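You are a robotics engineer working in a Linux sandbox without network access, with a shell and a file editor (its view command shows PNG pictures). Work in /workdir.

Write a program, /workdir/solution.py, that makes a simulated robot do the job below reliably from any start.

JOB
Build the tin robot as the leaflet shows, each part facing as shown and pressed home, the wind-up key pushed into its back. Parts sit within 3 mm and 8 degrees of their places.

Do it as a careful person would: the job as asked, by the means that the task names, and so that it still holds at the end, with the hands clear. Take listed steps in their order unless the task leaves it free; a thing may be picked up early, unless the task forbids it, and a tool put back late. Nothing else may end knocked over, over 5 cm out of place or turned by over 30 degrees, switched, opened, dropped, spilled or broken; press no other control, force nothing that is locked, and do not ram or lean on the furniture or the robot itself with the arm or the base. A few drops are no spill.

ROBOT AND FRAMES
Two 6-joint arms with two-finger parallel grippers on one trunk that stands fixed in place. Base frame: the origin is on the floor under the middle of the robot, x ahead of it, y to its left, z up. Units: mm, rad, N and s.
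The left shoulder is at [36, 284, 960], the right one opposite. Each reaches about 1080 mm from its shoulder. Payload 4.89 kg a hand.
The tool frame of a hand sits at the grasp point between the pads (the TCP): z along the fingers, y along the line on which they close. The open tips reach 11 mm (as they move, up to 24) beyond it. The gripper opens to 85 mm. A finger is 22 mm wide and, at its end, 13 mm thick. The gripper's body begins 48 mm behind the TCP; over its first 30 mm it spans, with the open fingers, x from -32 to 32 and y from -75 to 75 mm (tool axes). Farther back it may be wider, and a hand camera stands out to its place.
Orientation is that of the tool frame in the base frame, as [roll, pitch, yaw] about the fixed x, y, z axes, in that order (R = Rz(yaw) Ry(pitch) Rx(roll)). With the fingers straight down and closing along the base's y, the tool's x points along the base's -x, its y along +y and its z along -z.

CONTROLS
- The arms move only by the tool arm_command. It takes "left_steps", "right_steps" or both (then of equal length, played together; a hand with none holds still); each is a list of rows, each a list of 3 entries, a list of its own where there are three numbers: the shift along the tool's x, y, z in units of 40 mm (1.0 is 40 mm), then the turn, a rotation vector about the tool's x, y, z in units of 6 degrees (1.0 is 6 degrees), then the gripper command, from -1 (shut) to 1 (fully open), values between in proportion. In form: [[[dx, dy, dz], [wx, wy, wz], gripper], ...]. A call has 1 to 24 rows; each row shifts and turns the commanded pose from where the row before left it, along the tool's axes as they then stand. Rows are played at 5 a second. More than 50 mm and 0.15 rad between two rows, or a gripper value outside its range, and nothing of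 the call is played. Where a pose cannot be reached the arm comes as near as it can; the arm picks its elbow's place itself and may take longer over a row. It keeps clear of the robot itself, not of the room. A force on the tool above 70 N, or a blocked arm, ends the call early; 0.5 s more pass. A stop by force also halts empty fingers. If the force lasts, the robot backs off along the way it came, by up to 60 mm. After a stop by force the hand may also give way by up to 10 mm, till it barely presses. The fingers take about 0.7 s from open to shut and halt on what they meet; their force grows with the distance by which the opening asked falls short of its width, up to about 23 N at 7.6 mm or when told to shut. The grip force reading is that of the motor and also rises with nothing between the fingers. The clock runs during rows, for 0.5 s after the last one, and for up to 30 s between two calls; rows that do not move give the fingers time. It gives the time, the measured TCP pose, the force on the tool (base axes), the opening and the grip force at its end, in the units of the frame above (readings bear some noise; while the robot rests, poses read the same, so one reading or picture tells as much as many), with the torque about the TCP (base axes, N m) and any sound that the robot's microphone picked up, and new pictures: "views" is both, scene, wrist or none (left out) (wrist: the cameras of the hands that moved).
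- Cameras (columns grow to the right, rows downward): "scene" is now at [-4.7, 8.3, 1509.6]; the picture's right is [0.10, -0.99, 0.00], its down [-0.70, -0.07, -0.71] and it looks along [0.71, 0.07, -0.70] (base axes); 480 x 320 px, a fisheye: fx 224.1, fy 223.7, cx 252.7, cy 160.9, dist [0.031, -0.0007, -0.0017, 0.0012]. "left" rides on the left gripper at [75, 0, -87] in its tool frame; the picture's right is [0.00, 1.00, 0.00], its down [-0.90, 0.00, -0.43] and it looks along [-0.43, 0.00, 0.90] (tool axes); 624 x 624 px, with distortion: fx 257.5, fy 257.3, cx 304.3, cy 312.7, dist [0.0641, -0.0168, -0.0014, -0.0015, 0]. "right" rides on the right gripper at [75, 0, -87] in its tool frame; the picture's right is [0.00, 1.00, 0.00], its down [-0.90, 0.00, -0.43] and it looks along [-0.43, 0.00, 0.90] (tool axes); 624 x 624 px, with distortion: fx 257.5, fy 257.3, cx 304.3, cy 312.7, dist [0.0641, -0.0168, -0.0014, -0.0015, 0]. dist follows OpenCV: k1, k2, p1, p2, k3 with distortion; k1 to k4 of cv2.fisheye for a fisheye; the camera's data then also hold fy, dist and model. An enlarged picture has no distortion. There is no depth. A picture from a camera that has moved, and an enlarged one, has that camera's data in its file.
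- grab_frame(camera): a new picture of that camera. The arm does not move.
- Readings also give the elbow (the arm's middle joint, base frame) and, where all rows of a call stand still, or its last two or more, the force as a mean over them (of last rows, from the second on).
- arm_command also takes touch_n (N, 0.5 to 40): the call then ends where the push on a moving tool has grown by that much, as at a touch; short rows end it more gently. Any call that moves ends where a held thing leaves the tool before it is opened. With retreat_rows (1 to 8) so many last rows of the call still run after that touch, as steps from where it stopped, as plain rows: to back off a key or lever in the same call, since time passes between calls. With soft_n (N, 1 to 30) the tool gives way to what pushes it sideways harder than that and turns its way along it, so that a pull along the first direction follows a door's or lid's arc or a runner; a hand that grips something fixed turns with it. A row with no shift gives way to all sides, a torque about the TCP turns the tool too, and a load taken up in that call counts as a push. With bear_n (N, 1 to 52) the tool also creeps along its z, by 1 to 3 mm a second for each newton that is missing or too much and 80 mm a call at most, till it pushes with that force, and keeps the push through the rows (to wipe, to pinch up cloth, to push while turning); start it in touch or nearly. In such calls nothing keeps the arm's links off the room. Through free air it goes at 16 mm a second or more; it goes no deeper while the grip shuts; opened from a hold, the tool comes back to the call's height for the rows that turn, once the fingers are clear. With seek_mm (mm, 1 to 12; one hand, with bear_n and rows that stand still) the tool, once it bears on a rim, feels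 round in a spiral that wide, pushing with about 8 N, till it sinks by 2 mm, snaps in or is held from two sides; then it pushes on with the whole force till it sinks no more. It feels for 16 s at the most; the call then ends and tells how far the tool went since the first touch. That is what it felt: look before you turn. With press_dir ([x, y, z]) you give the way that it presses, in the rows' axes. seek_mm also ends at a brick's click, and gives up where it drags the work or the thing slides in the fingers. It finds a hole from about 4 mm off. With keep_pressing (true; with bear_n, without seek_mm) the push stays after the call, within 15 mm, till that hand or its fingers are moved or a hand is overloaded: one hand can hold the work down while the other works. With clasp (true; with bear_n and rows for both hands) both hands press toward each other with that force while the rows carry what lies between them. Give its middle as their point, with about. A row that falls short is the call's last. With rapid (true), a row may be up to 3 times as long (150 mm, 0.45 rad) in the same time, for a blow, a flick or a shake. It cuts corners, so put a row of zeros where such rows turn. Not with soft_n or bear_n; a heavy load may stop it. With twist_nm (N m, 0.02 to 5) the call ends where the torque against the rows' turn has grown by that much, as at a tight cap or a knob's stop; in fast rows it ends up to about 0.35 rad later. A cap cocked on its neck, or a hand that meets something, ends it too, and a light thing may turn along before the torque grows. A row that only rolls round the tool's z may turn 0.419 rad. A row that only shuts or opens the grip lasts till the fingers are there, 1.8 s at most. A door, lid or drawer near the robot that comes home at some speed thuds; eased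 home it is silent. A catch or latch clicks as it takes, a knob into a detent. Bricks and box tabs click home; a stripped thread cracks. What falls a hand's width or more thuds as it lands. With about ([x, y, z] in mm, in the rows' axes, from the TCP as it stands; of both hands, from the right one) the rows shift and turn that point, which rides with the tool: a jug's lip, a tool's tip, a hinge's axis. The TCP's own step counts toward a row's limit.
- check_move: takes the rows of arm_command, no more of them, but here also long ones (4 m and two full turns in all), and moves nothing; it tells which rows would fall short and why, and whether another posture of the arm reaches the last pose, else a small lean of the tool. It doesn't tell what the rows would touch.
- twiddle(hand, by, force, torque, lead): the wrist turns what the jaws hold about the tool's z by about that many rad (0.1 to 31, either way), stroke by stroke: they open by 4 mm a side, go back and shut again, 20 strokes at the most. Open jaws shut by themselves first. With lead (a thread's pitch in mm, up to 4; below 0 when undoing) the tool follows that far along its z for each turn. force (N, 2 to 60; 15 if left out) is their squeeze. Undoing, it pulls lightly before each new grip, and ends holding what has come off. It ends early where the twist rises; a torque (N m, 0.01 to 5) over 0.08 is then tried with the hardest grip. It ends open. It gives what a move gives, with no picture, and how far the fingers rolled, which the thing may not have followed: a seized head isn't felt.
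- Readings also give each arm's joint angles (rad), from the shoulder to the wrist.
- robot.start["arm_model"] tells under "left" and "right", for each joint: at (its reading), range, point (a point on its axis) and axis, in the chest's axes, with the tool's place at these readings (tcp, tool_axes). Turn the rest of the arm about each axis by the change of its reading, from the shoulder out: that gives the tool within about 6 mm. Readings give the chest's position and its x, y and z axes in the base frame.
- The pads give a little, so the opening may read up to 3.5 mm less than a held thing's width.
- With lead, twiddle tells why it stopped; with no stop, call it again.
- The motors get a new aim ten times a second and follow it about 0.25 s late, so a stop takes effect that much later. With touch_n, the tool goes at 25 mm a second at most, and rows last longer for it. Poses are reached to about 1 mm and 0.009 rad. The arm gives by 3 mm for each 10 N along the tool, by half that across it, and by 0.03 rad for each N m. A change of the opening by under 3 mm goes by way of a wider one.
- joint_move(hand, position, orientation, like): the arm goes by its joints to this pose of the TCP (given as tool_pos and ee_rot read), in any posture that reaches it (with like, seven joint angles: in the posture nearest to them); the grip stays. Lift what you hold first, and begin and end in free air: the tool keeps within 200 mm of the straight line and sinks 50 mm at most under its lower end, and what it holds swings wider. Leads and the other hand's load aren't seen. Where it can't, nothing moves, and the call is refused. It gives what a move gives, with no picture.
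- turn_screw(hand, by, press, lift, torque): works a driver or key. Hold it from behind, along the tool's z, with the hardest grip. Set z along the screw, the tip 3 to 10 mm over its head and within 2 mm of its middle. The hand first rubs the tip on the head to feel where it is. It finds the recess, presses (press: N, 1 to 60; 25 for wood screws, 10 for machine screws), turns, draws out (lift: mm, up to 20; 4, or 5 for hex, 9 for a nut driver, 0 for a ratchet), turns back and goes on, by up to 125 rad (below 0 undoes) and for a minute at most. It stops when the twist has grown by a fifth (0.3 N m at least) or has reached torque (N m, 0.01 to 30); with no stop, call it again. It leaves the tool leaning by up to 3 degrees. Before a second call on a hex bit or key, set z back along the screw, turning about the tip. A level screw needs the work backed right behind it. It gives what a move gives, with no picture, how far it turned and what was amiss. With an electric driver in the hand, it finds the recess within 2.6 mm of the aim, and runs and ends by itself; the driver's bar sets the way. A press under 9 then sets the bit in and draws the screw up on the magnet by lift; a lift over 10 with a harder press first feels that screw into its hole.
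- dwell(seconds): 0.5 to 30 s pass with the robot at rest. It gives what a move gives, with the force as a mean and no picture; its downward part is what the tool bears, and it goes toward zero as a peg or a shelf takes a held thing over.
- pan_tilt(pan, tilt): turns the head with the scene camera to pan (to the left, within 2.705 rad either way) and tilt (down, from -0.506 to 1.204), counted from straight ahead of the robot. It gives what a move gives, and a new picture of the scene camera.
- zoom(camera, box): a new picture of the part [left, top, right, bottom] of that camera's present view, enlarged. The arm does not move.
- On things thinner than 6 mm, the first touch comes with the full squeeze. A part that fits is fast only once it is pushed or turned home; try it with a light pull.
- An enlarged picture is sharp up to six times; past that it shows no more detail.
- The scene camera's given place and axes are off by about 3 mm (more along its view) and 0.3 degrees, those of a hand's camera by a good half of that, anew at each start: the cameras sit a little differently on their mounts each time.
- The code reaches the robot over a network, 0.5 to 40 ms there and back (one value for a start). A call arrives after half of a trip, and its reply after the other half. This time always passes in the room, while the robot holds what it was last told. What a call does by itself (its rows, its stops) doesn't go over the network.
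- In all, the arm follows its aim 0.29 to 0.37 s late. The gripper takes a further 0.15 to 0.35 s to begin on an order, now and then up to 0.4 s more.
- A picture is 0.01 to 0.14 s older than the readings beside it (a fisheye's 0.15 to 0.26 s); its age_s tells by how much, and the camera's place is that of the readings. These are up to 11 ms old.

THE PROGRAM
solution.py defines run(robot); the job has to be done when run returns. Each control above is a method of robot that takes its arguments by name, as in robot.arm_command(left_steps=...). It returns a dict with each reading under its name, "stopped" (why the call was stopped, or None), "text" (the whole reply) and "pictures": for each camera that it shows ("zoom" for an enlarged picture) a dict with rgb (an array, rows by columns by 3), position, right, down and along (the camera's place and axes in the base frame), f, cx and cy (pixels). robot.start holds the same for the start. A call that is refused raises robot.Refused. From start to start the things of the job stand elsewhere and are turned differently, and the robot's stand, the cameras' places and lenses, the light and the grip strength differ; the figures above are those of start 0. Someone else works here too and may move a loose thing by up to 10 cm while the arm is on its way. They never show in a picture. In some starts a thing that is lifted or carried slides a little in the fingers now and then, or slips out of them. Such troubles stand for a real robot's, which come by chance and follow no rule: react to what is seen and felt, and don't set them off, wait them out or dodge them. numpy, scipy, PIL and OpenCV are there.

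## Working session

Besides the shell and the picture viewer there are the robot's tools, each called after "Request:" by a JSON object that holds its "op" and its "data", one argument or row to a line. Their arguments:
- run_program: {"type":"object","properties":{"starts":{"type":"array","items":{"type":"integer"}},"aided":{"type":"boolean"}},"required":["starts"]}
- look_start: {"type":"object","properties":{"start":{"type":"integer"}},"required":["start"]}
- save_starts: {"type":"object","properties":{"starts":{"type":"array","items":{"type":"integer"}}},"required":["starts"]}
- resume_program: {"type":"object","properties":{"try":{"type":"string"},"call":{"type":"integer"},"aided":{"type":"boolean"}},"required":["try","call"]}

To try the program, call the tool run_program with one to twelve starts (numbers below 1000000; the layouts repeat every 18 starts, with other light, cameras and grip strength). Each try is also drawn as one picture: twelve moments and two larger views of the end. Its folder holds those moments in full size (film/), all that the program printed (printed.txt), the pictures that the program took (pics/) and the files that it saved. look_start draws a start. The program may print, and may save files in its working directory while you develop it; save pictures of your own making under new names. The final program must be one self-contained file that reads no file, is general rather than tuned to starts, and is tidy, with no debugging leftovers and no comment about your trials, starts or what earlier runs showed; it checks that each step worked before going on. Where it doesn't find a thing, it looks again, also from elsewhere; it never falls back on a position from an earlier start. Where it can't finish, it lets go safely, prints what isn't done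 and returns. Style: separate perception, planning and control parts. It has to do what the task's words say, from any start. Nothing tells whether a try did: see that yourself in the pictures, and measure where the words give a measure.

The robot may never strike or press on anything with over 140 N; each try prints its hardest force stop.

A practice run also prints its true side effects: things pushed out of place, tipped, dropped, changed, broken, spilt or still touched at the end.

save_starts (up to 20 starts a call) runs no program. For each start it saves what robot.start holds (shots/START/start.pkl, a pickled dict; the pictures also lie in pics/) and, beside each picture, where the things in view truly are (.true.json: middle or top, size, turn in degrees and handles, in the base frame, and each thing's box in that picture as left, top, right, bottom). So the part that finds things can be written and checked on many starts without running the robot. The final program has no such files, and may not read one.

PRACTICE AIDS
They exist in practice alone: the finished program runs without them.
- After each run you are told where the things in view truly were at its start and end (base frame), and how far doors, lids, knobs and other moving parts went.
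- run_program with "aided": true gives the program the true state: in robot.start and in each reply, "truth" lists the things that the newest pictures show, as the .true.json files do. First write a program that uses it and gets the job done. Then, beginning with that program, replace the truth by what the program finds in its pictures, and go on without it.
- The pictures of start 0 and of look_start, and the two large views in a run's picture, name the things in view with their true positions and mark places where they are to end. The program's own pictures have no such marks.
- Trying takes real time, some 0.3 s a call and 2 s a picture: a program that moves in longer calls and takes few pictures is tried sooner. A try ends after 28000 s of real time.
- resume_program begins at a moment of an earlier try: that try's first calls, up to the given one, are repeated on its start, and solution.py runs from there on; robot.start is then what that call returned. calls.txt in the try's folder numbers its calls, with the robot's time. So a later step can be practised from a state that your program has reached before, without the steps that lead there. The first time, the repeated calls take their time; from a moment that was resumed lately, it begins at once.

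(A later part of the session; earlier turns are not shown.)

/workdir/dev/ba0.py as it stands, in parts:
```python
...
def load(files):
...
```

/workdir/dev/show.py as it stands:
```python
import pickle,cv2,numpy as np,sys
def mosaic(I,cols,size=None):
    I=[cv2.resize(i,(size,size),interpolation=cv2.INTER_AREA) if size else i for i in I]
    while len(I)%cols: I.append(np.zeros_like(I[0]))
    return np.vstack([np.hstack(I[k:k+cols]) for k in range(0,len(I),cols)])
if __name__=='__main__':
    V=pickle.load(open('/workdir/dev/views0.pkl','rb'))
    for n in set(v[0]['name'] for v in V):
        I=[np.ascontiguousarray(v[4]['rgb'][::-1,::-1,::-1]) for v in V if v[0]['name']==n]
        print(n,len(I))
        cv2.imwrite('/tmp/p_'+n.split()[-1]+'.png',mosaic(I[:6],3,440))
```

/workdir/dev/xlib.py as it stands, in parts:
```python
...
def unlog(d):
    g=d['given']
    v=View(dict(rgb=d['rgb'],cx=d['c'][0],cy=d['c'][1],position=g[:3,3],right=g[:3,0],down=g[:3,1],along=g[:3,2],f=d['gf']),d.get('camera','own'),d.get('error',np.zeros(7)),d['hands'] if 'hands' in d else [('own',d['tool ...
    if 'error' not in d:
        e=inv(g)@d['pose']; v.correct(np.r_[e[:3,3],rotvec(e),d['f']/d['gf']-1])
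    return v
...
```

Request:
{"op": "run_program", "data": {
  "starts": [1,2,3,4,5,6,8,9]
}}

```text
start 1: the program ran to its end; ended at 9 s after 12 calls; force stops 0; side effects: none; picture: runs/019_start1/film.png
truly, at the start (base frame, mm): robot foot unit middle [622.0, 63.0, 781.0], turned -31.0 degrees; ribbed leg middle [793.0, 254.0, 767.0], turned -172.0 degrees; ribbed leg middle [927.0, -250.0, 767.0], turned 156.0 degrees; clockwork motor middle [868.0, -473.0, 762.0], turned 150.0 degrees; dial panel middle [939.0, -122.0, 761.0], turned 79.0 degrees; wind-up key middle [668.0, -223.0, 747.0], turned -16.0 degrees; neck collar middle [656.0, -39.0, 744.0], turned 80.0 degrees; toe lamp middle [694.0, -88.0, 747.0], turned -74.0 degrees; toe lamp middle [735.0, -148.0, 747.0], turned 42.0 degrees; hip block middle [666.0, 238.0, 752.0], turned -47.0 degrees; chest shell middle [615.0, 357.0, 771.0], turned 133.0 degrees; shoulder yoke middle [837.0, 94.0, 765.0], turned -101.0 degrees; claw arm middle [878.0, 267.0, 752.0], turned 91.0 degrees; claw arm middle [658.0, -324.0, 752.0], turned -1.0 degrees; robot head middle [787.0, -84.0, 761.0], turned 111.0 degrees; head beacon middle [611.0, -406.0, 749.0], turned 25.0 degrees
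truly, at the end (base frame, mm): robot foot unit middle [622.0, 63.0, 781.0], turned -31.0 degrees; ribbed leg middle [793.0, 254.0, 767.0], turned -172.0 degrees; ribbed leg middle [927.0, -250.0, 767.0], turned 156.0 degrees; clockwork motor middle [868.0, -473.0, 762.0], turned 150.0 degrees; dial panel middle [939.0, -122.0, 761.0], turned 79.0 degrees; wind-up key middle [668.0, -223.0, 747.0], turned -16.0 degrees; neck collar middle [656.0, -39.0, 744.0], turned 80.0 degrees; toe lamp middle [694.0, -88.0, 747.0], turned -74.0 degrees; toe lamp middle [735.0, -148.0, 747.0], turned 42.0 degrees; hip block middle [666.0, 238.0, 752.0], turned -47.0 degrees; chest shell middle [615.0, 357.0, 771.0], turned 133.0 degrees; shoulder yoke middle [837.0, 94.0, 765.0], turned -101.0 degrees; claw arm middle [878.0, 267.0, 752.0], turned 91.0 degrees; claw arm middle [658.0, -324.0, 752.0], turned -1.0 degrees; robot head middle [787.0, -84.0, 761.0], turned 111.0 degrees; head beacon middle [611.0, -406.0, 749.0], turned 25.0 degrees

start 2: the program ran to its end; ended at 9 s after 12 calls; force stops 0; side effects: none; picture: runs/019_start2/film.png
truly, at the start (base frame, mm): robot foot unit middle [896.0, -233.0, 781.0], turned -20.0 degrees; ribbed leg middle [751.0, -288.0, 767.0], turned 125.0 degrees; ribbed leg middle [766.0, -129.0, 767.0], turned -84.0 degrees; clockwork motor middle [699.0, -78.0, 762.0], turned -96.0 degrees; dial panel middle [1012.0, -387.0, 761.0], turned 152.0 degrees; wind-up key middle [846.0, -121.0, 747.0], turned -176.0 degrees; neck collar middle [878.0, 85.0, 744.0], turned 121.0 degrees; toe lamp middle [965.0, 119.0, 747.0], turned 170.0 degrees; toe lamp middle [820.0, -454.0, 747.0], turned -40.0 degrees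; hip block middle [701.0, 81.0, 752.0], turned 120.0 degrees; chest shell middle [802.0, 211.0, 771.0], turned 102.0 degrees; shoulder yoke middle [980.0, -96.0, 765.0], turned -89.0 degrees; claw arm middle [965.0, 223.0, 752.0], turned 136.0 degrees; claw arm middle [732.0, -349.0, 752.0], turned 81.0 degrees; robot head middle [849.0, -12.0, 761.0], turned 169.0 degrees; head beacon middle [758.0, -184.0, 749.0], turned -63.0 degrees
truly, at the end (base frame, mm): robot foot unit middle [896.0, -233.0, 781.0], turned -20.0 degrees; ribbed leg middle [751.0, -288.0, 767.0], turned 125.0 degrees; ribbed leg middle [766.0, -129.0, 767.0], turned -84.0 degrees; clockwork motor middle [699.0, -78.0, 762.0], turned -96.0 degrees; dial panel middle [1012.0, -387.0, 761.0], turned 152.0 degrees; wind-up key middle [846.0, -121.0, 747.0], turned -176.0 degrees; neck collar middle [878.0, 85.0, 744.0], turned 121.0 degrees; toe lamp middle [965.0, 119.0, 747.0], turned 170.0 degrees; toe lamp middle [820.0, -454.0, 747.0], turned -40.0 degrees; hip block middle [701.0, 81.0, 752.0], turned 120.0 degrees; chest shell middle [802.0, 211.0, 771.0], turned 102.0 degrees; shoulder yoke middle [980.0, -96.0, 765.0], turned -89.0 degrees; claw arm middle [965.0, 223.0, 752.0], turned 136.0 degrees; claw arm middle [732.0, -349.0, 752.0], turned 81.0 degrees; robot head middle [849.0, -12.0, 761.0], turned 169.0 degrees; head beacon middle [758.0, -184.0, 749.0], turned -63.0 degrees

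start 3: the program ran to its end; ended at 9 s after 12 calls; force stops 0; side effects: none; picture: runs/019_start3/film.png
truly, at the start (base frame, mm): robot foot unit middle [826.0, 58.0, 781.0], turned -175.0 degrees; ribbed leg middle [713.0, 500.0, 767.0], turned 170.0 degrees; ribbed leg middle [966.0, -239.0, 767.0], turned 0.0 degrees; clockwork motor middle [762.0, -152.0, 762.0], turned -35.0 degrees; dial panel middle [690.0, -149.0, 761.0], turned -87.0 degrees; wind-up key middle [710.0, -290.0, 747.0], turned -26.0 degrees; neck collar middle [780.0, 179.0, 744.0], turned -61.0 degrees; toe lamp middle [878.0, -62.0, 747.0], turned -45.0 degrees; toe lamp middle [780.0, 127.0, 747.0], turned 156.0 degrees; hip block middle [768.0, 309.0, 752.0], turned -171.0 degrees; chest shell middle [897.0, 201.0, 771.0], turned 9.0 degrees; shoulder yoke middle [705.0, 65.0, 765.0], turned -77.0 degrees; claw arm middle [874.0, 451.0, 752.0], turned -76.0 degrees; claw arm middle [951.0, -109.0, 752.0], turned -149.0 degrees; robot head middle [796.0, -60.0, 761.0], turned -179.0 degrees; aerial middle [958.0, 303.0, 758.0], turned -57.0 degrees
truly, at the end (base frame, mm): robot foot unit middle [826.0, 58.0, 781.0], turned -175.0 degrees; ribbed leg middle [713.0, 500.0, 767.0], turned 170.0 degrees; ribbed leg middle [966.0, -239.0, 767.0], turned 0.0 degrees; clockwork motor middle [762.0, -152.0, 762.0], turned -35.0 degrees; dial panel middle [690.0, -149.0, 761.0], turned -87.0 degrees; wind-up key middle [710.0, -290.0, 747.0], turned -26.0 degrees; neck collar middle [780.0, 179.0, 744.0], turned -61.0 degrees; toe lamp middle [878.0, -62.0, 747.0], turned -45.0 degrees; toe lamp middle [780.0, 127.0, 747.0], turned 156.0 degrees; hip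 block middle [768.0, 309.0, 752.0], turned -171.0 degrees; chest shell middle [897.0, 201.0, 771.0], turned 9.0 degrees; shoulder yoke middle [705.0, 65.0, 765.0], turned -77.0 degrees; claw arm middle [874.0, 451.0, 752.0], turned -76.0 degrees; claw arm middle [951.0, -109.0, 752.0], turned -149.0 degrees; robot head middle [796.0, -60.0, 761.0], turned -179.0 degrees; head beacon middle [933.0, 63.0, 749.0], turned -43.0 degrees

start 4: the program ran to its end; ended at 9 s after 12 calls; force stops 0; side effects: none; picture: runs/019_start4/film.png
truly, at the start (base frame, mm): robot foot unit middle [807.0, 95.0, 781.0], turned -117.0 degrees; ribbed leg middle [646.0, 64.0, 767.0], turned 155.0 degrees; ribbed leg middle [727.0, -177.0, 767.0], turned 163.0 degrees; clockwork motor middle [921.0, -375.0, 762.0], turned 162.0 degrees; dial panel middle [806.0, -402.0, 761.0], turned 32.0 degrees; wind-up key middle [825.0, -27.0, 747.0], turned 98.0 degrees; neck collar middle [699.0, -46.0, 744.0], turned 30.0 degrees; toe lamp middle [664.0, -255.0, 747.0], turned 60.0 degrees; toe lamp middle [698.0, 65.0, 747.0], turned -120.0 degrees; hip block middle [653.0, 276.0, 752.0], turned 19.0 degrees; chest shell middle [815.0, 225.0, 771.0], turned -143.0 degrees; shoulder yoke middle [923.0, 42.0, 765.0], turned -99.0 degrees; claw arm middle [924.0, 194.0, 752.0], turned 93.0 degrees; claw arm middle [855.0, -293.0, 752.0], turned -113.0 degrees; robot head middle [618.0, -50.0, 761.0], turned 176.0 degrees; head beacon middle [898.0, -238.0, 749.0], turned 95.0 degrees
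truly, at the end (base frame, mm): robot foot unit middle [807.0, 95.0, 781.0], turned -117.0 degrees; ribbed leg middle [646.0, 64.0, 767.0], turned 155.0 degrees; ribbed leg middle [727.0, -177.0, 767.0], turned 163.0 degrees; clockwork motor middle [921.0, -375.0, 762.0], turned 162.0 degrees; dial panel middle [806.0, -402.0, 761.0], turned 32.0 degrees; wind-up key middle [825.0, -27.0, 747.0], turned 98.0 degrees; neck collar middle [699.0, -46.0, 744.0], turned 30.0 degrees; toe lamp middle [664.0, -255.0, 747.0], turned 60.0 degrees; toe lamp middle [698.0, 65.0, 747.0], turned -120.0 degrees; hip block middle [653.0, 276.0, 752.0], turned 19.0 degrees; chest shell middle [815.0, 225.0, 771.0], turned -143.0 degrees; shoulder yoke middle [923.0, 42.0, 765.0], turned -99.0 degrees; claw arm middle [924.0, 194.0, 752.0], turned 93.0 degrees; claw arm middle [855.0, -293.0, 752.0], turned -113.0 degrees; robot head middle [618.0, -50.0, 761.0], turned 176.0 degrees; head beacon middle [898.0, -238.0, 749.0], turned 95.0 degrees

start 5: the program ran to its end; ended at 9 s after 12 calls; force stops 0; side effects: none; picture: runs/019_start5/film.png
truly, at the start (base frame, mm): robot foot unit middle [785.0, 61.0, 781.0], turned 1.0 degrees; ribbed leg middle [788.0, -207.0, 767.0], turned -94.0 degrees; ribbed leg middle [900.0, -313.0, 767.0], turned -136.0 degrees; clockwork motor middle [736.0, -30.0, 762.0], turned 167.0 degrees; dial panel middle [659.0, -77.0, 761.0], turned 52.0 degrees; wind-up key middle [827.0, -319.0, 747.0], turned 30.0 degrees; neck collar middle [816.0, -74.0, 744.0], turned -97.0 degrees; toe lamp middle [930.0, 254.0, 747.0], turned -127.0 degrees; toe lamp middle [855.0, 35.0, 747.0], turned 169.0 degrees; hip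 block middle [851.0, 240.0, 752.0], turned -165.0 degrees; chest shell middle [663.0, 71.0, 771.0], turned -51.0 degrees; shoulder yoke middle [711.0, 346.0, 765.0], turned -124.0 degrees; claw arm middle [861.0, 411.0, 752.0], turned 16.0 degrees; claw arm middle [867.0, -167.0, 752.0], turned 8.0 degrees; robot head middle [722.0, 201.0, 761.0], turned 173.0 degrees; head beacon middle [1029.0, -339.0, 749.0], turned -121.0 degrees
truly, at the end (base frame, mm): robot foot unit middle [785.0, 61.0, 781.0], turned 1.0 degrees; ribbed leg middle [788.0, -207.0, 767.0], turned -94.0 degrees; ribbed leg middle [900.0, -313.0, 767.0], turned -136.0 degrees; clockwork motor middle [736.0, -30.0, 762.0], turned 167.0 degrees; dial panel middle [659.0, -77.0, 761.0], turned 52.0 degrees; wind-up key middle [827.0, -319.0, 747.0], turned 30.0 degrees; neck collar middle [816.0, -74.0, 744.0], turned -97.0 degrees; toe lamp middle [930.0, 254.0, 747.0], turned -127.0 degrees; toe lamp middle [855.0, 35.0, 747.0], turned 169.0 degrees; hip block middle [851.0, 240.0, 752.0], turned -165.0 degrees; chest shell middle [663.0, 71.0, 771.0], turned -51.0 degrees; shoulder yoke middle [711.0, 346.0, 765.0], turned -124.0 degrees; claw arm middle [861.0, 411.0, 752.0], turned 16.0 degrees; claw arm middle [867.0, -167.0, 752.0], turned 8.0 degrees; robot head middle [722.0, 201.0, 761.0], turned 173.0 degrees; head beacon middle [1029.0, -339.0, 749.0], turned -121.0 degrees

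start 6: the program ran to its end; ended at 8 s after 12 calls; force stops 0; side effects: none; picture: runs/019_start6/film.png
truly, at the start (base frame, mm): robot foot unit middle [696.0, 100.0, 781.0], turned 65.0 degrees; ribbed leg middle [938.0, 340.0, 767.0], turned -16.0 degrees; ribbed leg middle [856.0, -11.0, 767.0], turned 35.0 degrees; clockwork motor middle [896.0, -104.0, 762.0], turned -159.0 degrees; dial panel middle [916.0, -395.0, 761.0], turned -42.0 degrees; wind-up key middle [767.0, -436.0, 747.0], turned 146.0 degrees; neck collar middle [796.0, -164.0, 744.0], turned 88.0 degrees; toe lamp middle [775.0, 4.0, 747.0], turned 104.0 degrees; toe lamp middle [760.0, -320.0, 747.0], turned 89.0 degrees; hip block middle [838.0, 157.0, 752.0], turned 146.0 degrees; chest shell middle [649.0, 236.0, 771.0], turned 119.0 degrees; shoulder yoke middle [647.0, -134.0, 765.0], turned -82.0 degrees; claw arm middle [739.0, 319.0, 752.0], turned 0.0 degrees; claw arm middle [967.0, -329.0, 752.0], turned 88.0 degrees; robot head middle [757.0, -58.0, 761.0], turned 27.0 degrees; head beacon middle [841.0, -414.0, 749.0], turned -34.0 degrees
truly, at the end (base frame, mm): robot foot unit middle [696.0, 100.0, 781.0], turned 65.0 degrees; ribbed leg middle [938.0, 340.0, 767.0], turned -16.0 degrees; ribbed leg middle [856.0, -11.0, 767.0], turned 35.0 degrees; clockwork motor middle [896.0, -104.0, 762.0], turned -159.0 degrees; dial panel middle [916.0, -395.0, 761.0], turned -42.0 degrees; wind-up key middle [767.0, -436.0, 747.0], turned 146.0 degrees; neck collar middle [796.0, -164.0, 744.0], turned 88.0 degrees; toe lamp middle [775.0, 4.0, 747.0], turned 104.0 degrees; toe lamp middle [760.0, -320.0, 747.0], turned 89.0 degrees; hip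 block middle [838.0, 157.0, 752.0], turned 146.0 degrees; chest shell middle [649.0, 236.0, 771.0], turned 119.0 degrees; shoulder yoke middle [647.0, -134.0, 765.0], turned -82.0 degrees; claw arm middle [739.0, 319.0, 752.0], turned 0.0 degrees; claw arm middle [967.0, -329.0, 752.0], turned 88.0 degrees; robot head middle [757.0, -58.0, 761.0], turned 27.0 degrees; head beacon middle [841.0, -414.0, 749.0], turned -34.0 degrees

start 8: the program ran to its end; ended at 8 s after 12 calls; force stops 0; side effects: none; picture: runs/019_start8/film.png
truly, at the start (base frame, mm): robot foot unit middle [929.0, 41.0, 781.0], turned -88.0 degrees; ribbed leg middle [711.0, 199.0, 767.0], turned 32.0 degrees; ribbed leg middle [755.0, 23.0, 767.0], turned -31.0 degrees; clockwork motor middle [671.0, -347.0, 762.0], turned 36.0 degrees; dial panel middle [886.0, -356.0, 761.0], turned 106.0 degrees; wind-up key middle [709.0, -92.0, 747.0], turned 179.0 degrees; neck collar middle [629.0, -58.0, 744.0], turned 79.0 degrees; toe lamp middle [732.0, -217.0, 747.0], turned 65.0 degrees; toe lamp middle [727.0, -160.0, 747.0], turned 176.0 degrees; hip block middle [633.0, 222.0, 752.0], turned 84.0 degrees; chest shell middle [782.0, 285.0, 771.0], turned 8.0 degrees; shoulder yoke middle [878.0, 255.0, 765.0], turned 100.0 degrees; claw arm middle [922.0, 402.0, 752.0], turned -84.0 degrees; claw arm middle [785.0, -173.0, 752.0], turned 175.0 degrees; robot head middle [837.0, -51.0, 761.0], turned 34.0 degrees; head beacon middle [855.0, -268.0, 749.0], turned 63.0 degrees
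truly, at the end (base frame, mm): robot foot unit middle [929.0, 41.0, 781.0], turned -88.0 degrees; ribbed leg middle [711.0, 199.0, 767.0], turned 32.0 degrees; ribbed leg middle [755.0, 23.0, 767.0], turned -31.0 degrees; clockwork motor middle [671.0, -347.0, 762.0], turned 36.0 degrees; dial panel middle [886.0, -356.0, 761.0], turned 106.0 degrees; wind-up key middle [709.0, -92.0, 747.0], turned 179.0 degrees; neck collar middle [629.0, -58.0, 744.0], turned 79.0 degrees; toe lamp middle [732.0, -217.0, 747.0], turned 65.0 degrees; toe lamp middle [727.0, -160.0, 747.0], turned 176.0 degrees; hip block middle [633.0, 222.0, 752.0], turned 84.0 degrees; chest shell middle [782.0, 285.0, 771.0], turned 8.0 degrees; shoulder yoke middle [878.0, 255.0, 765.0], turned 100.0 degrees; claw arm middle [922.0, 402.0, 752.0], turned -84.0 degrees; claw arm middle [785.0, -173.0, 752.0], turned 175.0 degrees; robot head middle [837.0, -51.0, 761.0], turned 34.0 degrees; head beacon middle [855.0, -268.0, 749.0], turned 63.0 degrees

start 9: the program ran to its end; ended at 9 s after 12 calls; force stops 0; side effects: none; picture: runs/019_start9/film.png
truly, at the start (base frame, mm): robot foot unit middle [807.0, 344.0, 781.0], turned -88.0 degrees; ribbed leg middle [692.0, 268.0, 767.0], turned -149.0 degrees; ribbed leg middle [923.0, 48.0, 767.0], turned -127.0 degrees; clockwork motor middle [754.0, -82.0, 762.0], turned 46.0 degrees; dial panel middle [828.0, -185.0, 761.0], turned -52.0 degrees; wind-up key middle [663.0, 65.0, 747.0], turned 104.0 degrees; neck collar middle [820.0, -371.0, 744.0], turned -101.0 degrees; toe lamp middle [963.0, 161.0, 747.0], turned -42.0 degrees; toe lamp middle [837.0, -41.0, 747.0], turned 13.0 degrees; hip block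 middle [658.0, 473.0, 752.0], turned 170.0 degrees; chest shell middle [640.0, 178.0, 771.0], turned 156.0 degrees; shoulder yoke middle [883.0, 164.0, 765.0], turned -103.0 degrees; claw arm middle [826.0, 483.0, 752.0], turned 58.0 degrees; claw arm middle [950.0, -66.0, 752.0], turned 162.0 degrees; robot head middle [786.0, 180.0, 761.0], turned 152.0 degrees; head beacon middle [792.0, -245.0, 749.0], turned -179.0 degrees
truly, at the end (base frame, mm): robot foot unit middle [807.0, 344.0, 781.0], turned -88.0 degrees; ribbed leg middle [692.0, 268.0, 767.0], turned -149.0 degrees; ribbed leg middle [923.0, 48.0, 767.0], turned -127.0 degrees; clockwork motor middle [754.0, -82.0, 762.0], turned 46.0 degrees; dial panel middle [828.0, -185.0, 761.0], turned -52.0 degrees; wind-up key middle [663.0, 65.0, 747.0], turned 104.0 degrees; neck collar middle [820.0, -371.0, 744.0], turned -101.0 degrees; toe lamp middle [963.0, 161.0, 747.0], turned -42.0 degrees; toe lamp middle [837.0, -41.0, 747.0], turned 13.0 degrees; hip block middle [658.0, 473.0, 752.0], turned 170.0 degrees; chest shell middle [640.0, 178.0, 771.0], turned 156.0 degrees; shoulder yoke middle [883.0, 164.0, 765.0], turned -103.0 degrees; claw arm middle [826.0, 483.0, 752.0], turned 58.0 degrees; claw arm middle [950.0, -66.0, 752.0], turned 162.0 degrees; robot head middle [786.0, 180.0, 761.0], turned 152.0 degrees; head beacon middle [792.0, -245.0, 749.0], turned -179.0 degrees
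```

Request:
{"op": "run_program", "data": {
  "starts": [0,7,10,11,12,13,14,15,16,17]
}}

```text
start 0: the program ran to its end; ended at 9 s after 12 calls; force stops 0; side effects: none; picture: runs/020_start0/film.png
truly, at the start (base frame, mm): robot foot unit middle [818.0, -50.0, 781.0], turned 47.0 degrees; ribbed leg middle [708.0, 6.0, 767.0], turned 41.0 degrees; ribbed leg middle [702.0, -110.0, 767.0], turned 178.0 degrees; clockwork motor middle [674.0, -205.0, 762.0], turned 41.0 degrees; dial panel middle [748.0, -269.0, 761.0], turned -76.0 degrees; wind-up key middle [869.0, -268.0, 747.0], turned -54.0 degrees; neck collar middle [916.0, 71.0, 744.0], turned -17.0 degrees; toe lamp middle [686.0, 268.0, 747.0], turned 19.0 degrees; toe lamp middle [952.0, -361.0, 747.0], turned 169.0 degrees; hip block middle [718.0, 115.0, 752.0], turned 106.0 degrees; chest shell middle [832.0, 89.0, 771.0], turned 32.0 degrees; shoulder yoke middle [955.0, 179.0, 765.0], turned -108.0 degrees; claw arm middle [763.0, 250.0, 752.0], turned -99.0 degrees; claw arm middle [963.0, -284.0, 752.0], turned 58.0 degrees; robot head middle [791.0, -153.0, 761.0], turned 63.0 degrees; head beacon middle [939.0, -11.0, 749.0], turned -36.0 degrees
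truly, at the end (base frame, mm): robot foot unit middle [818.0, -50.0, 781.0], turned 47.0 degrees; ribbed leg middle [708.0, 6.0, 767.0], turned 41.0 degrees; ribbed leg middle [702.0, -110.0, 767.0], turned 178.0 degrees; clockwork motor middle [674.0, -205.0, 762.0], turned 41.0 degrees; dial panel middle [748.0, -269.0, 761.0], turned -76.0 degrees; wind-up key middle [869.0, -268.0, 747.0], turned -54.0 degrees; neck collar middle [916.0, 71.0, 744.0], turned -17.0 degrees; toe lamp middle [686.0, 268.0, 747.0], turned 19.0 degrees; toe lamp middle [952.0, -361.0, 747.0], turned 169.0 degrees; hip block middle [718.0, 115.0, 752.0], turned 106.0 degrees; chest shell middle [832.0, 89.0, 771.0], turned 32.0 degrees; shoulder yoke middle [955.0, 179.0, 765.0], turned -108.0 degrees; claw arm middle [763.0, 250.0, 752.0], turned -99.0 degrees; claw arm middle [963.0, -284.0, 752.0], turned 58.0 degrees; robot head middle [791.0, -153.0, 761.0], turned 63.0 degrees; head beacon middle [939.0, -11.0, 749.0], turned -36.0 degrees

start 7: the program ran to its end; ended at 9 s after 12 calls; force stops 0; side effects: none; picture: runs/020_start7/film.png
truly, at the start (base frame, mm): robot foot unit middle [669.0, -95.0, 781.0], turned 67.0 degrees; ribbed leg middle [798.0, 33.0, 767.0], turned 43.0 degrees; ribbed leg middle [590.0, 16.0, 767.0], turned 135.0 degrees; clockwork motor middle [815.0, -52.0, 762.0], turned -39.0 degrees; dial panel middle [598.0, -308.0, 761.0], turned 17.0 degrees; wind-up key middle [723.0, -383.0, 747.0], turned 38.0 degrees; neck collar middle [561.0, -208.0, 744.0], turned -150.0 degrees; toe lamp middle [721.0, -275.0, 747.0], turned 75.0 degrees; toe lamp middle [937.0, -137.0, 747.0], turned 2.0 degrees; hip block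 middle [732.0, 183.0, 752.0], turned 53.0 degrees; chest shell middle [576.0, 190.0, 771.0], turned -104.0 degrees; shoulder yoke middle [895.0, 66.0, 765.0], turned 92.0 degrees; claw arm middle [654.0, 322.0, 752.0], turned 71.0 degrees; claw arm middle [864.0, -305.0, 752.0], turned -96.0 degrees; robot head middle [788.0, -128.0, 761.0], turned 116.0 degrees; head beacon middle [661.0, -215.0, 749.0], turned 178.0 degrees
truly, at the end (base frame, mm): robot foot unit middle [669.0, -95.0, 781.0], turned 67.0 degrees; ribbed leg middle [798.0, 33.0, 767.0], turned 43.0 degrees; ribbed leg middle [590.0, 16.0, 767.0], turned 135.0 degrees; clockwork motor middle [815.0, -52.0, 762.0], turned -39.0 degrees; dial panel middle [598.0, -308.0, 761.0], turned 17.0 degrees; wind-up key middle [723.0, -383.0, 747.0], turned 38.0 degrees; neck collar middle [561.0, -208.0, 744.0], turned -150.0 degrees; toe lamp middle [721.0, -275.0, 747.0], turned 75.0 degrees; toe lamp middle [937.0, -137.0, 747.0], turned 2.0 degrees; hip block middle [732.0, 183.0, 752.0], turned 53.0 degrees; chest shell middle [576.0, 190.0, 771.0], turned -104.0 degrees; shoulder yoke middle [895.0, 66.0, 765.0], turned 92.0 degrees; claw arm middle [654.0, 322.0, 752.0], turned 71.0 degrees; claw arm middle [864.0, -305.0, 752.0], turned -96.0 degrees; robot head middle [788.0, -128.0, 761.0], turned 116.0 degrees; head beacon middle [661.0, -215.0, 749.0], turned 178.0 degrees

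start 10: the program ran to its end; ended at 9 s after 12 calls; force stops 0; side effects: none; picture: runs/020_start10/film.png
truly, at the start (base frame, mm): robot foot unit middle [784.0, -163.0, 781.0], turned -92.0 degrees; ribbed leg middle [979.0, 16.0, 767.0], turned 107.0 degrees; ribbed leg middle [719.0, -388.0, 767.0], turned 35.0 degrees; clockwork motor middle [639.0, -166.0, 762.0], turned -142.0 degrees; dial panel middle [827.0, -395.0, 761.0], turned -78.0 degrees; wind-up key middle [796.0, -282.0, 747.0], turned -83.0 degrees; neck collar middle [773.0, -439.0, 744.0], turned -71.0 degrees; toe lamp middle [858.0, -127.0, 747.0], turned 29.0 degrees; toe lamp middle [628.0, 46.0, 747.0], turned 0.0 degrees; hip block middle [817.0, 364.0, 752.0], turned -138.0 degrees; chest shell middle [713.0, -16.0, 771.0], turned -57.0 degrees; shoulder yoke middle [829.0, 60.0, 765.0], turned 92.0 degrees; claw arm middle [788.0, 239.0, 752.0], turned -163.0 degrees; claw arm middle [951.0, -387.0, 752.0], turned 114.0 degrees; robot head middle [910.0, -283.0, 761.0], turned -170.0 degrees; head beacon middle [664.0, -333.0, 749.0], turned -69.0 degrees
truly, at the end (base frame, mm): robot foot unit middle [784.0, -163.0, 781.0], turned -92.0 degrees; ribbed leg middle [979.0, 16.0, 767.0], turned 107.0 degrees; ribbed leg middle [719.0, -388.0, 767.0], turned 35.0 degrees; clockwork motor middle [639.0, -166.0, 762.0], turned -142.0 degrees; dial panel middle [827.0, -395.0, 761.0], turned -78.0 degrees; wind-up key middle [796.0, -282.0, 747.0], turned -83.0 degrees; neck collar middle [773.0, -439.0, 744.0], turned -71.0 degrees; toe lamp middle [858.0, -127.0, 747.0], turned 29.0 degrees; toe lamp middle [628.0, 46.0, 747.0], turned 0.0 degrees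; hip block middle [817.0, 364.0, 752.0], turned -138.0 degrees; chest shell middle [713.0, -16.0, 771.0], turned -57.0 degrees; shoulder yoke middle [829.0, 60.0, 765.0], turned 92.0 degrees; claw arm middle [788.0, 239.0, 752.0], turned -163.0 degrees; claw arm middle [951.0, -387.0, 752.0], turned 114.0 degrees; robot head middle [910.0, -283.0, 761.0], turned -170.0 degrees; head beacon middle [664.0, -333.0, 749.0], turned -69.0 degrees

start 11: the program ran to its end; ended at 9 s after 12 calls; force stops 0; side effects: none; picture: runs/020_start11/film.png
truly, at the start (base frame, mm): robot foot unit middle [762.0, -28.0, 781.0], turned 160.0 degrees; ribbed leg middle [799.0, 270.0, 767.0], turned -162.0 degrees; ribbed leg middle [1080.0, -339.0, 767.0], turned -145.0 degrees; clockwork motor middle [895.0, -220.0, 762.0], turned -168.0 degrees; dial panel middle [919.0, -357.0, 761.0], turned -140.0 degrees; wind-up key middle [817.0, -167.0, 747.0], turned 53.0 degrees; neck collar middle [681.0, -234.0, 744.0], turned 9.0 degrees; toe lamp middle [749.0, 169.0, 747.0], turned -79.0 degrees; toe lamp middle [844.0, -324.0, 747.0], turned -71.0 degrees; hip block middle [973.0, 411.0, 752.0], turned 64.0 degrees; chest shell middle [969.0, 252.0, 771.0], turned 65.0 degrees; shoulder yoke middle [865.0, 106.0, 765.0], turned -56.0 degrees; claw arm middle [724.0, 78.0, 752.0], turned 91.0 degrees; claw arm middle [733.0, -210.0, 752.0], turned -5.0 degrees; robot head middle [946.0, -126.0, 761.0], turned -126.0 degrees; head beacon middle [708.0, -291.0, 749.0], turned 32.0 degrees
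truly, at the end (base frame, mm): robot foot unit middle [762.0, -28.0, 781.0], turned 160.0 degrees; ribbed leg middle [799.0, 270.0, 767.0], turned -162.0 degrees; ribbed leg middle [1080.0, -339.0, 767.0], turned -145.0 degrees; clockwork motor middle [895.0, -220.0, 762.0], turned -168.0 degrees; dial panel middle [919.0, -357.0, 761.0], turned -140.0 degrees; wind-up key middle [817.0, -167.0, 747.0], turned 53.0 degrees; neck collar middle [681.0, -234.0, 744.0], turned 9.0 degrees; toe lamp middle [749.0, 169.0, 747.0], turned -79.0 degrees; toe lamp middle [844.0, -324.0, 747.0], turned -71.0 degrees; hip block middle [973.0, 411.0, 752.0], turned 64.0 degrees; chest shell middle [969.0, 252.0, 771.0], turned 65.0 degrees; shoulder yoke middle [865.0, 106.0, 765.0], turned -56.0 degrees; claw arm middle [724.0, 78.0, 752.0], turned 91.0 degrees; claw arm middle [733.0, -210.0, 752.0], turned -5.0 degrees; robot head middle [946.0, -126.0, 761.0], turned -126.0 degrees; head beacon middle [708.0, -291.0, 749.0], turned 32.0 degrees

start 12: the program ran to its end; ended at 8 s after 12 calls; force stops 0; side effects: none; picture: runs/020_start12/film.png
truly, at the start (base frame, mm): robot foot unit middle [718.0, 14.0, 781.0], turned 103.0 degrees; ribbed leg middle [662.0, 183.0, 767.0], turned 3.0 degrees; ribbed leg middle [920.0, -57.0, 767.0], turned -170.0 degrees; clockwork motor middle [761.0, -215.0, 762.0], turned -16.0 degrees; dial panel middle [787.0, -325.0, 761.0], turned -83.0 degrees; wind-up key middle [753.0, -105.0, 747.0], turned 106.0 degrees; neck collar middle [686.0, -363.0, 744.0], turned -39.0 degrees; toe lamp middle [683.0, 291.0, 747.0], turned -12.0 degrees; toe lamp middle [684.0, -265.0, 747.0], turned 134.0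 degrees; hip block middle [802.0, 295.0, 752.0], turned -69.0 degrees; chest shell middle [976.0, 249.0, 771.0], turned -153.0 degrees; shoulder yoke middle [904.0, 65.0, 765.0], turned 111.0 degrees; claw arm middle [898.0, 391.0, 752.0], turned 82.0 degrees; claw arm middle [954.0, -184.0, 752.0], turned 9.0 degrees; robot head middle [817.0, 1.0, 761.0], turned 76.0 degrees; head beacon middle [795.0, 111.0, 749.0], turned -149.0 degrees
truly, at the end (base frame, mm): robot foot unit middle [718.0, 14.0, 781.0], turned 103.0 degrees; ribbed leg middle [662.0, 183.0, 767.0], turned 3.0 degrees; ribbed leg middle [920.0, -57.0, 767.0], turned -170.0 degrees; clockwork motor middle [761.0, -215.0, 762.0], turned -16.0 degrees; dial panel middle [787.0, -325.0, 761.0], turned -83.0 degrees; wind-up key middle [753.0, -105.0, 747.0], turned 106.0 degrees; neck collar middle [686.0, -363.0, 744.0], turned -39.0 degrees; toe lamp middle [683.0, 291.0, 747.0], turned -12.0 degrees; toe lamp middle [684.0, -265.0, 747.0], turned 134.0 degrees; hip block middle [802.0, 295.0, 752.0], turned -69.0 degrees; chest shell middle [976.0, 249.0, 771.0], turned -153.0 degrees; shoulder yoke middle [904.0, 65.0, 765.0], turned 111.0 degrees; claw arm middle [898.0, 391.0, 752.0], turned 82.0 degrees; claw arm middle [954.0, -184.0, 752.0], turned 9.0 degrees; robot head middle [817.0, 1.0, 761.0], turned 76.0 degrees; head beacon middle [795.0, 111.0, 749.0], turned -149.0 degrees

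start 13: the program ran to its end; ended at 9 s after 12 calls; force stops 0; side effects: none; picture: runs/020_start13/film.png
truly, at the start (base frame, mm): robot foot unit middle [807.0, -25.0, 781.0], turned 55.0 degrees; ribbed leg middle [660.0, 34.0, 767.0], turned -45.0 degrees; ribbed leg middle [904.0, 57.0, 767.0], turned -152.0 degrees; clockwork motor middle [847.0, -310.0, 762.0], turned 12.0 degrees; dial panel middle [674.0, -112.0, 761.0], turned 22.0 degrees; wind-up key middle [733.0, -215.0, 747.0], turned 43.0 degrees; neck collar middle [628.0, -215.0, 744.0], turned 158.0 degrees; toe lamp middle [700.0, 368.0, 747.0], turned 3.0 degrees; toe lamp middle [803.0, -115.0, 747.0], turned 38.0 degrees; hip block middle [675.0, 156.0, 752.0], turned -157.0 degrees; chest shell middle [803.0, 255.0, 771.0], turned -46.0 degrees; shoulder yoke middle [929.0, 171.0, 765.0], turned 66.0 degrees; claw arm middle [819.0, 349.0, 752.0], turned -120.0 degrees; claw arm middle [965.0, -199.0, 752.0], turned 48.0 degrees; robot head middle [915.0, -66.0, 761.0], turned 26.0 degrees; head beacon middle [723.0, -49.0, 749.0], turned 101.0 degrees
truly, at the end (base frame, mm): robot foot unit middle [807.0, -25.0, 781.0], turned 55.0 degrees; ribbed leg middle [660.0, 34.0, 767.0], turned -45.0 degrees; ribbed leg middle [904.0, 57.0, 767.0], turned -152.0 degrees; clockwork motor middle [847.0, -310.0, 762.0], turned 12.0 degrees; dial panel middle [674.0, -112.0, 761.0], turned 22.0 degrees; wind-up key middle [733.0, -215.0, 747.0], turned 43.0 degrees; neck collar middle [628.0, -215.0, 744.0], turned 158.0 degrees; toe lamp middle [700.0, 368.0, 747.0], turned 3.0 degrees; toe lamp middle [803.0, -115.0, 747.0], turned 38.0 degrees; hip block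 middle [675.0, 156.0, 752.0], turned -157.0 degrees; chest shell middle [803.0, 255.0, 771.0], turned -46.0 degrees; shoulder yoke middle [929.0, 171.0, 765.0], turned 66.0 degrees; claw arm middle [819.0, 349.0, 752.0], turned -120.0 degrees; claw arm middle [965.0, -199.0, 752.0], turned 48.0 degrees; robot head middle [915.0, -66.0, 761.0], turned 26.0 degrees; head beacon middle [723.0, -49.0, 749.0], turned 101.0 degrees

start 14: the program ran to its end; ended at 9 s after 12 calls; force stops 0; side effects: none; picture: runs/020_start14/film.png
truly, at the start (base frame, mm): robot foot unit middle [757.0, 108.0, 781.0], turned -155.0 degrees; ribbed leg middle [826.0, -17.0, 767.0], turned -39.0 degrees; ribbed leg middle [773.0, -22.0, 767.0], turned 98.0 degrees; clockwork motor middle [856.0, -85.0, 762.0], turned -112.0 degrees; dial panel middle [946.0, -137.0, 761.0], turned 153.0 degrees; wind-up key middle [648.0, 131.0, 747.0], turned 151.0 degrees; neck collar middle [649.0, 266.0, 744.0], turned -138.0 degrees; toe lamp middle [807.0, 355.0, 747.0], turned 9.0 degrees; toe lamp middle [664.0, -192.0, 747.0], turned -125.0 degrees; hip block middle [756.0, 246.0, 752.0], turned 68.0 degrees; chest shell middle [906.0, 429.0, 771.0], turned 44.0 degrees; shoulder yoke middle [875.0, 216.0, 765.0], turned 96.0 degrees; claw arm middle [697.0, 345.0, 752.0], turned -94.0 degrees; claw arm middle [672.0, -284.0, 752.0], turned 119.0 degrees; robot head middle [886.0, 85.0, 761.0], turned -28.0 degrees; head beacon middle [740.0, -74.0, 749.0], turned 141.0 degrees
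truly, at the end (base frame, mm): robot foot unit middle [757.0, 108.0, 781.0], turned -155.0 degrees; ribbed leg middle [826.0, -17.0, 767.0], turned -39.0 degrees; ribbed leg middle [773.0, -22.0, 767.0], turned 98.0 degrees; clockwork motor middle [856.0, -85.0, 762.0], turned -112.0 degrees; dial panel middle [946.0, -137.0, 761.0], turned 153.0 degrees; wind-up key middle [648.0, 131.0, 747.0], turned 151.0 degrees; neck collar middle [649.0, 266.0, 744.0], turned -138.0 degrees; toe lamp middle [807.0, 355.0, 747.0], turned 9.0 degrees; toe lamp middle [664.0, -192.0, 747.0], turned -125.0 degrees; hip block middle [756.0, 246.0, 752.0], turned 68.0 degrees; chest shell middle [906.0, 429.0, 771.0], turned 44.0 degrees; shoulder yoke middle [875.0, 216.0, 765.0], turned 96.0 degrees; claw arm middle [697.0, 345.0, 752.0], turned -94.0 degrees; claw arm middle [672.0, -284.0, 752.0], turned 119.0 degrees; robot head middle [886.0, 85.0, 761.0], turned -28.0 degrees; head beacon middle [740.0, -74.0, 749.0], turned 141.0 degrees

start 15: the program ran to its end; ended at 9 s after 12 calls; force stops 0; side effects: none; picture: runs/020_start15/film.png
truly, at the start (base frame, mm): robot foot unit middle [670.0, -194.0, 781.0], turned -61.0 degrees; ribbed leg middle [666.0, 32.0, 767.0], turned -108.0 degrees; ribbed leg middle [874.0, -39.0, 767.0], turned 136.0 degrees; clockwork motor middle [726.0, -296.0, 762.0], turned -157.0 degrees; dial panel middle [801.0, -471.0, 761.0], turned 162.0 degrees; wind-up key middle [646.0, -297.0, 747.0], turned 61.0 degrees; neck collar middle [681.0, -499.0, 744.0], turned -145.0 degrees; toe lamp middle [567.0, -88.0, 747.0], turned -104.0 degrees; toe lamp middle [582.0, -236.0, 747.0], turned 91.0 degrees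; hip block middle [664.0, 144.0, 752.0], turned -106.0 degrees; chest shell middle [780.0, 128.0, 771.0], turned 17.0 degrees; shoulder yoke middle [892.0, 122.0, 765.0], turned 73.0 degrees; claw arm middle [803.0, -93.0, 752.0], turned -22.0 degrees; claw arm middle [773.0, -373.0, 752.0], turned 89.0 degrees; robot head middle [663.0, -42.0, 761.0], turned 0.0 degrees; head beacon middle [871.0, -308.0, 749.0], turned -104.0 degrees
truly, at the end (base frame, mm): robot foot unit middle [670.0, -194.0, 781.0], turned -61.0 degrees; ribbed leg middle [666.0, 32.0, 767.0], turned -108.0 degrees; ribbed leg middle [874.0, -39.0, 767.0], turned 136.0 degrees; clockwork motor middle [726.0, -296.0, 762.0], turned -157.0 degrees; dial panel middle [801.0, -471.0, 761.0], turned 162.0 degrees; wind-up key middle [646.0, -297.0, 747.0], turned 61.0 degrees; neck collar middle [681.0, -499.0, 744.0], turned -145.0 degrees; toe lamp middle [567.0, -88.0, 747.0], turned -104.0 degrees; toe lamp middle [582.0, -236.0, 747.0], turned 91.0 degrees; hip block middle [664.0, 144.0, 752.0], turned -106.0 degrees; chest shell middle [780.0, 128.0, 771.0], turned 17.0 degrees; shoulder yoke middle [892.0, 122.0, 765.0], turned 73.0 degrees; claw arm middle [803.0, -93.0, 752.0], turned -22.0 degrees; claw arm middle [773.0, -373.0, 752.0], turned 89.0 degrees; robot head middle [663.0, -42.0, 761.0], turned 0.0 degrees; head beacon middle [871.0, -308.0, 749.0], turned -104.0 degrees

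start 16: the program ran to its end; ended at 10 s after 12 calls; force stops 0; side effects: none; picture: runs/020_start16/film.png
truly, at the start (base frame, mm): robot foot unit middle [758.0, -119.0, 781.0], turned 73.0 degrees; ribbed leg middle [747.0, 143.0, 767.0], turned -66.0 degrees; ribbed leg middle [874.0, -294.0, 767.0], turned 174.0 degrees; clockwork motor middle [847.0, -128.0, 762.0], turned 129.0 degrees; dial panel middle [978.0, -355.0, 761.0], turned 0.0 degrees; wind-up key middle [621.0, -235.0, 747.0], turned -7.0 degrees; neck collar middle [858.0, -219.0, 744.0], turned -124.0 degrees; toe lamp middle [704.0, 265.0, 747.0], turned 179.0 degrees; toe lamp middle [766.0, -295.0, 747.0], turned -106.0 degrees; hip block middle [974.0, 194.0, 752.0], turned 146.0 degrees; chest shell middle [857.0, 303.0, 771.0], turned -38.0 degrees; shoulder yoke middle [907.0, 14.0, 765.0], turned -125.0 degrees; claw arm middle [660.0, 50.0, 752.0], turned -12.0 degrees; claw arm middle [646.0, -442.0, 752.0], turned 41.0 degrees; robot head middle [963.0, -147.0, 761.0], turned -162.0 degrees; head beacon middle [709.0, -300.0, 749.0], turned -67.0 degrees
truly, at the end (base frame, mm): robot foot unit middle [758.0, -119.0, 781.0], turned 73.0 degrees; ribbed leg middle [747.0, 143.0, 767.0], turned -66.0 degrees; ribbed leg middle [874.0, -294.0, 767.0], turned 174.0 degrees; clockwork motor middle [847.0, -128.0, 762.0], turned 129.0 degrees; dial panel middle [978.0, -355.0, 761.0], turned 0.0 degrees; wind-up key middle [621.0, -235.0, 747.0], turned -7.0 degrees; neck collar middle [858.0, -219.0, 744.0], turned -124.0 degrees; toe lamp middle [704.0, 265.0, 747.0], turned 179.0 degrees; toe lamp middle [766.0, -295.0, 747.0], turned -106.0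 degrees; hip block middle [974.0, 194.0, 752.0], turned 146.0 degrees; chest shell middle [857.0, 303.0, 771.0], turned -38.0 degrees; shoulder yoke middle [907.0, 14.0, 765.0], turned -125.0 degrees; claw arm middle [660.0, 50.0, 752.0], turned -12.0 degrees; claw arm middle [646.0, -442.0, 752.0], turned 41.0 degrees; robot head middle [963.0, -147.0, 761.0], turned -162.0 degrees; head beacon middle [709.0, -300.0, 749.0], turned -67.0 degrees

start 17: the program ran to its end; ended at 9 s after 12 calls; force stops 0; side effects: none; picture: runs/020_start17/film.png
truly, at the start (base frame, mm): robot foot unit middle [837.0, -179.0, 781.0], turned -173.0 degrees; ribbed leg middle [870.0, 326.0, 767.0], turned -130.0 degrees; ribbed leg middle [690.0, -330.0, 767.0], turned -59.0 degrees; clockwork motor middle [867.0, -300.0, 762.0], turned -176.0 degrees; dial panel middle [803.0, -66.0, 761.0], turned -129.0 degrees; wind-up key middle [693.0, -38.0, 747.0], turned 13.0 degrees; neck collar middle [933.0, -260.0, 744.0], turned 12.0 degrees; toe lamp middle [809.0, -6.0, 747.0], turned 157.0 degrees; toe lamp middle [824.0, 70.0, 747.0], turned 56.0 degrees; hip block middle [704.0, 82.0, 752.0], turned -12.0 degrees; chest shell middle [874.0, -14.0, 771.0], turned -98.0 degrees; shoulder yoke middle [853.0, 209.0, 765.0], turned -72.0 degrees; claw arm middle [667.0, 432.0, 752.0], turned 42.0 degrees; claw arm middle [1057.0, -292.0, 752.0], turned 95.0 degrees; robot head middle [676.0, -218.0, 761.0], turned -86.0 degrees; head beacon middle [926.0, -308.0, 749.0], turned -155.0 degrees
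truly, at the end (base frame, mm): robot foot unit middle [837.0, -179.0, 781.0], turned -173.0 degrees; ribbed leg middle [870.0, 326.0, 767.0], turned -130.0 degrees; ribbed leg middle [690.0, -330.0, 767.0], turned -59.0 degrees; clockwork motor middle [867.0, -300.0, 762.0], turned -176.0 degrees; dial panel middle [803.0, -66.0, 761.0], turned -129.0 degrees; wind-up key middle [693.0, -38.0, 747.0], turned 13.0 degrees; neck collar middle [933.0, -260.0, 744.0], turned 12.0 degrees; toe lamp middle [809.0, -6.0, 747.0], turned 157.0 degrees; toe lamp middle [824.0, 70.0, 747.0], turned 56.0 degrees; hip block middle [704.0, 82.0, 752.0], turned -12.0 degrees; chest shell middle [874.0, -14.0, 771.0], turned -98.0 degrees; shoulder yoke middle [853.0, 209.0, 765.0], turned -72.0 degrees; claw arm middle [667.0, 432.0, 752.0], turned 42.0 degrees; claw arm middle [1057.0, -292.0, 752.0], turned 95.0 degrees; robot head middle [676.0, -218.0, 761.0], turned -86.0 degrees; head beacon middle [926.0, -308.0, 749.0], turned -155.0 degrees
```

```bash
cd /workdir && mkdir -p dev/tiles && for s in $(seq 0 17); do cp runs/0{19,20}_start$s/log.pkl dev/tiles/$s.pkl 2>/dev/null; done; ls dev/tiles | wc -l
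cat > /tmp/t.py <<'E'
import sys; sys.path.insert(0,'/workdir/dev')
from xlib import *
from show import mosaic
I=[]
for s in range(18):
    L=pickle.load(open(f'/workdir/dev/tiles/{s}.pkl','rb'))
    I.append(np.ascontiguousarray(L[[7,6,5][s%3]][1]['rgb'][::-1,::-1,::-1]))
cv2.imwrite('/tmp/ov.png',mosaic(I,6,310))
E
python3 /tmp/t.py
```

```text
0
Traceback (most recent call last):
  File "/tmp/t.py", line 6, in <module>
    L=pickle.load(open(f'/workdir/dev/tiles/{s}.pkl','rb'))
                  ~~~~^^^^^^^^^^^^^^^^^^^^^^^^^^^^^^^^^^^^
FileNotFoundError: [Errno 2] No such file or directory: '/workdir/dev/tiles/0.pkl'
```

View /tmp/ov.png

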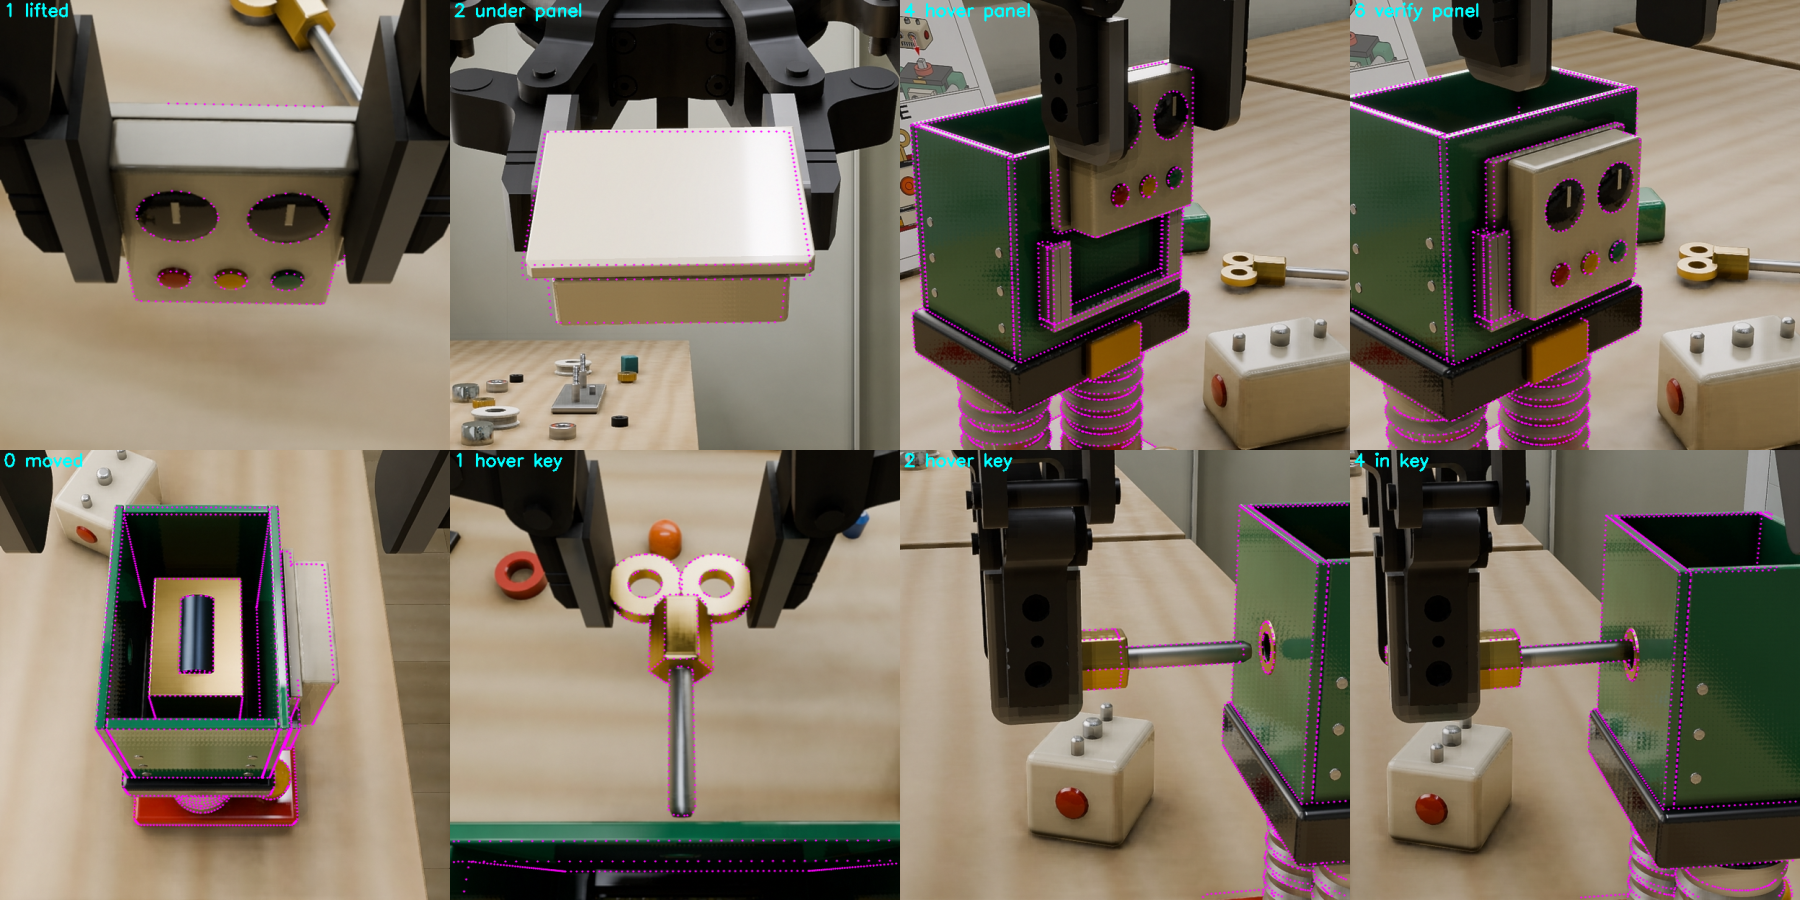

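```bash
cd /workdir && for s in $(seq 0 17); do for r in 019 020; do [ -f runs/${r}_start$s/log.pkl ] && cp runs/${r}_start$s/log.pkl dev/tiles/$s.pkl; done; done; ls dev/tiles | wc -l; python3 /tmp/t.py && cp /tmp/ov.png /tmp/tiles.png
```

```text
18
```

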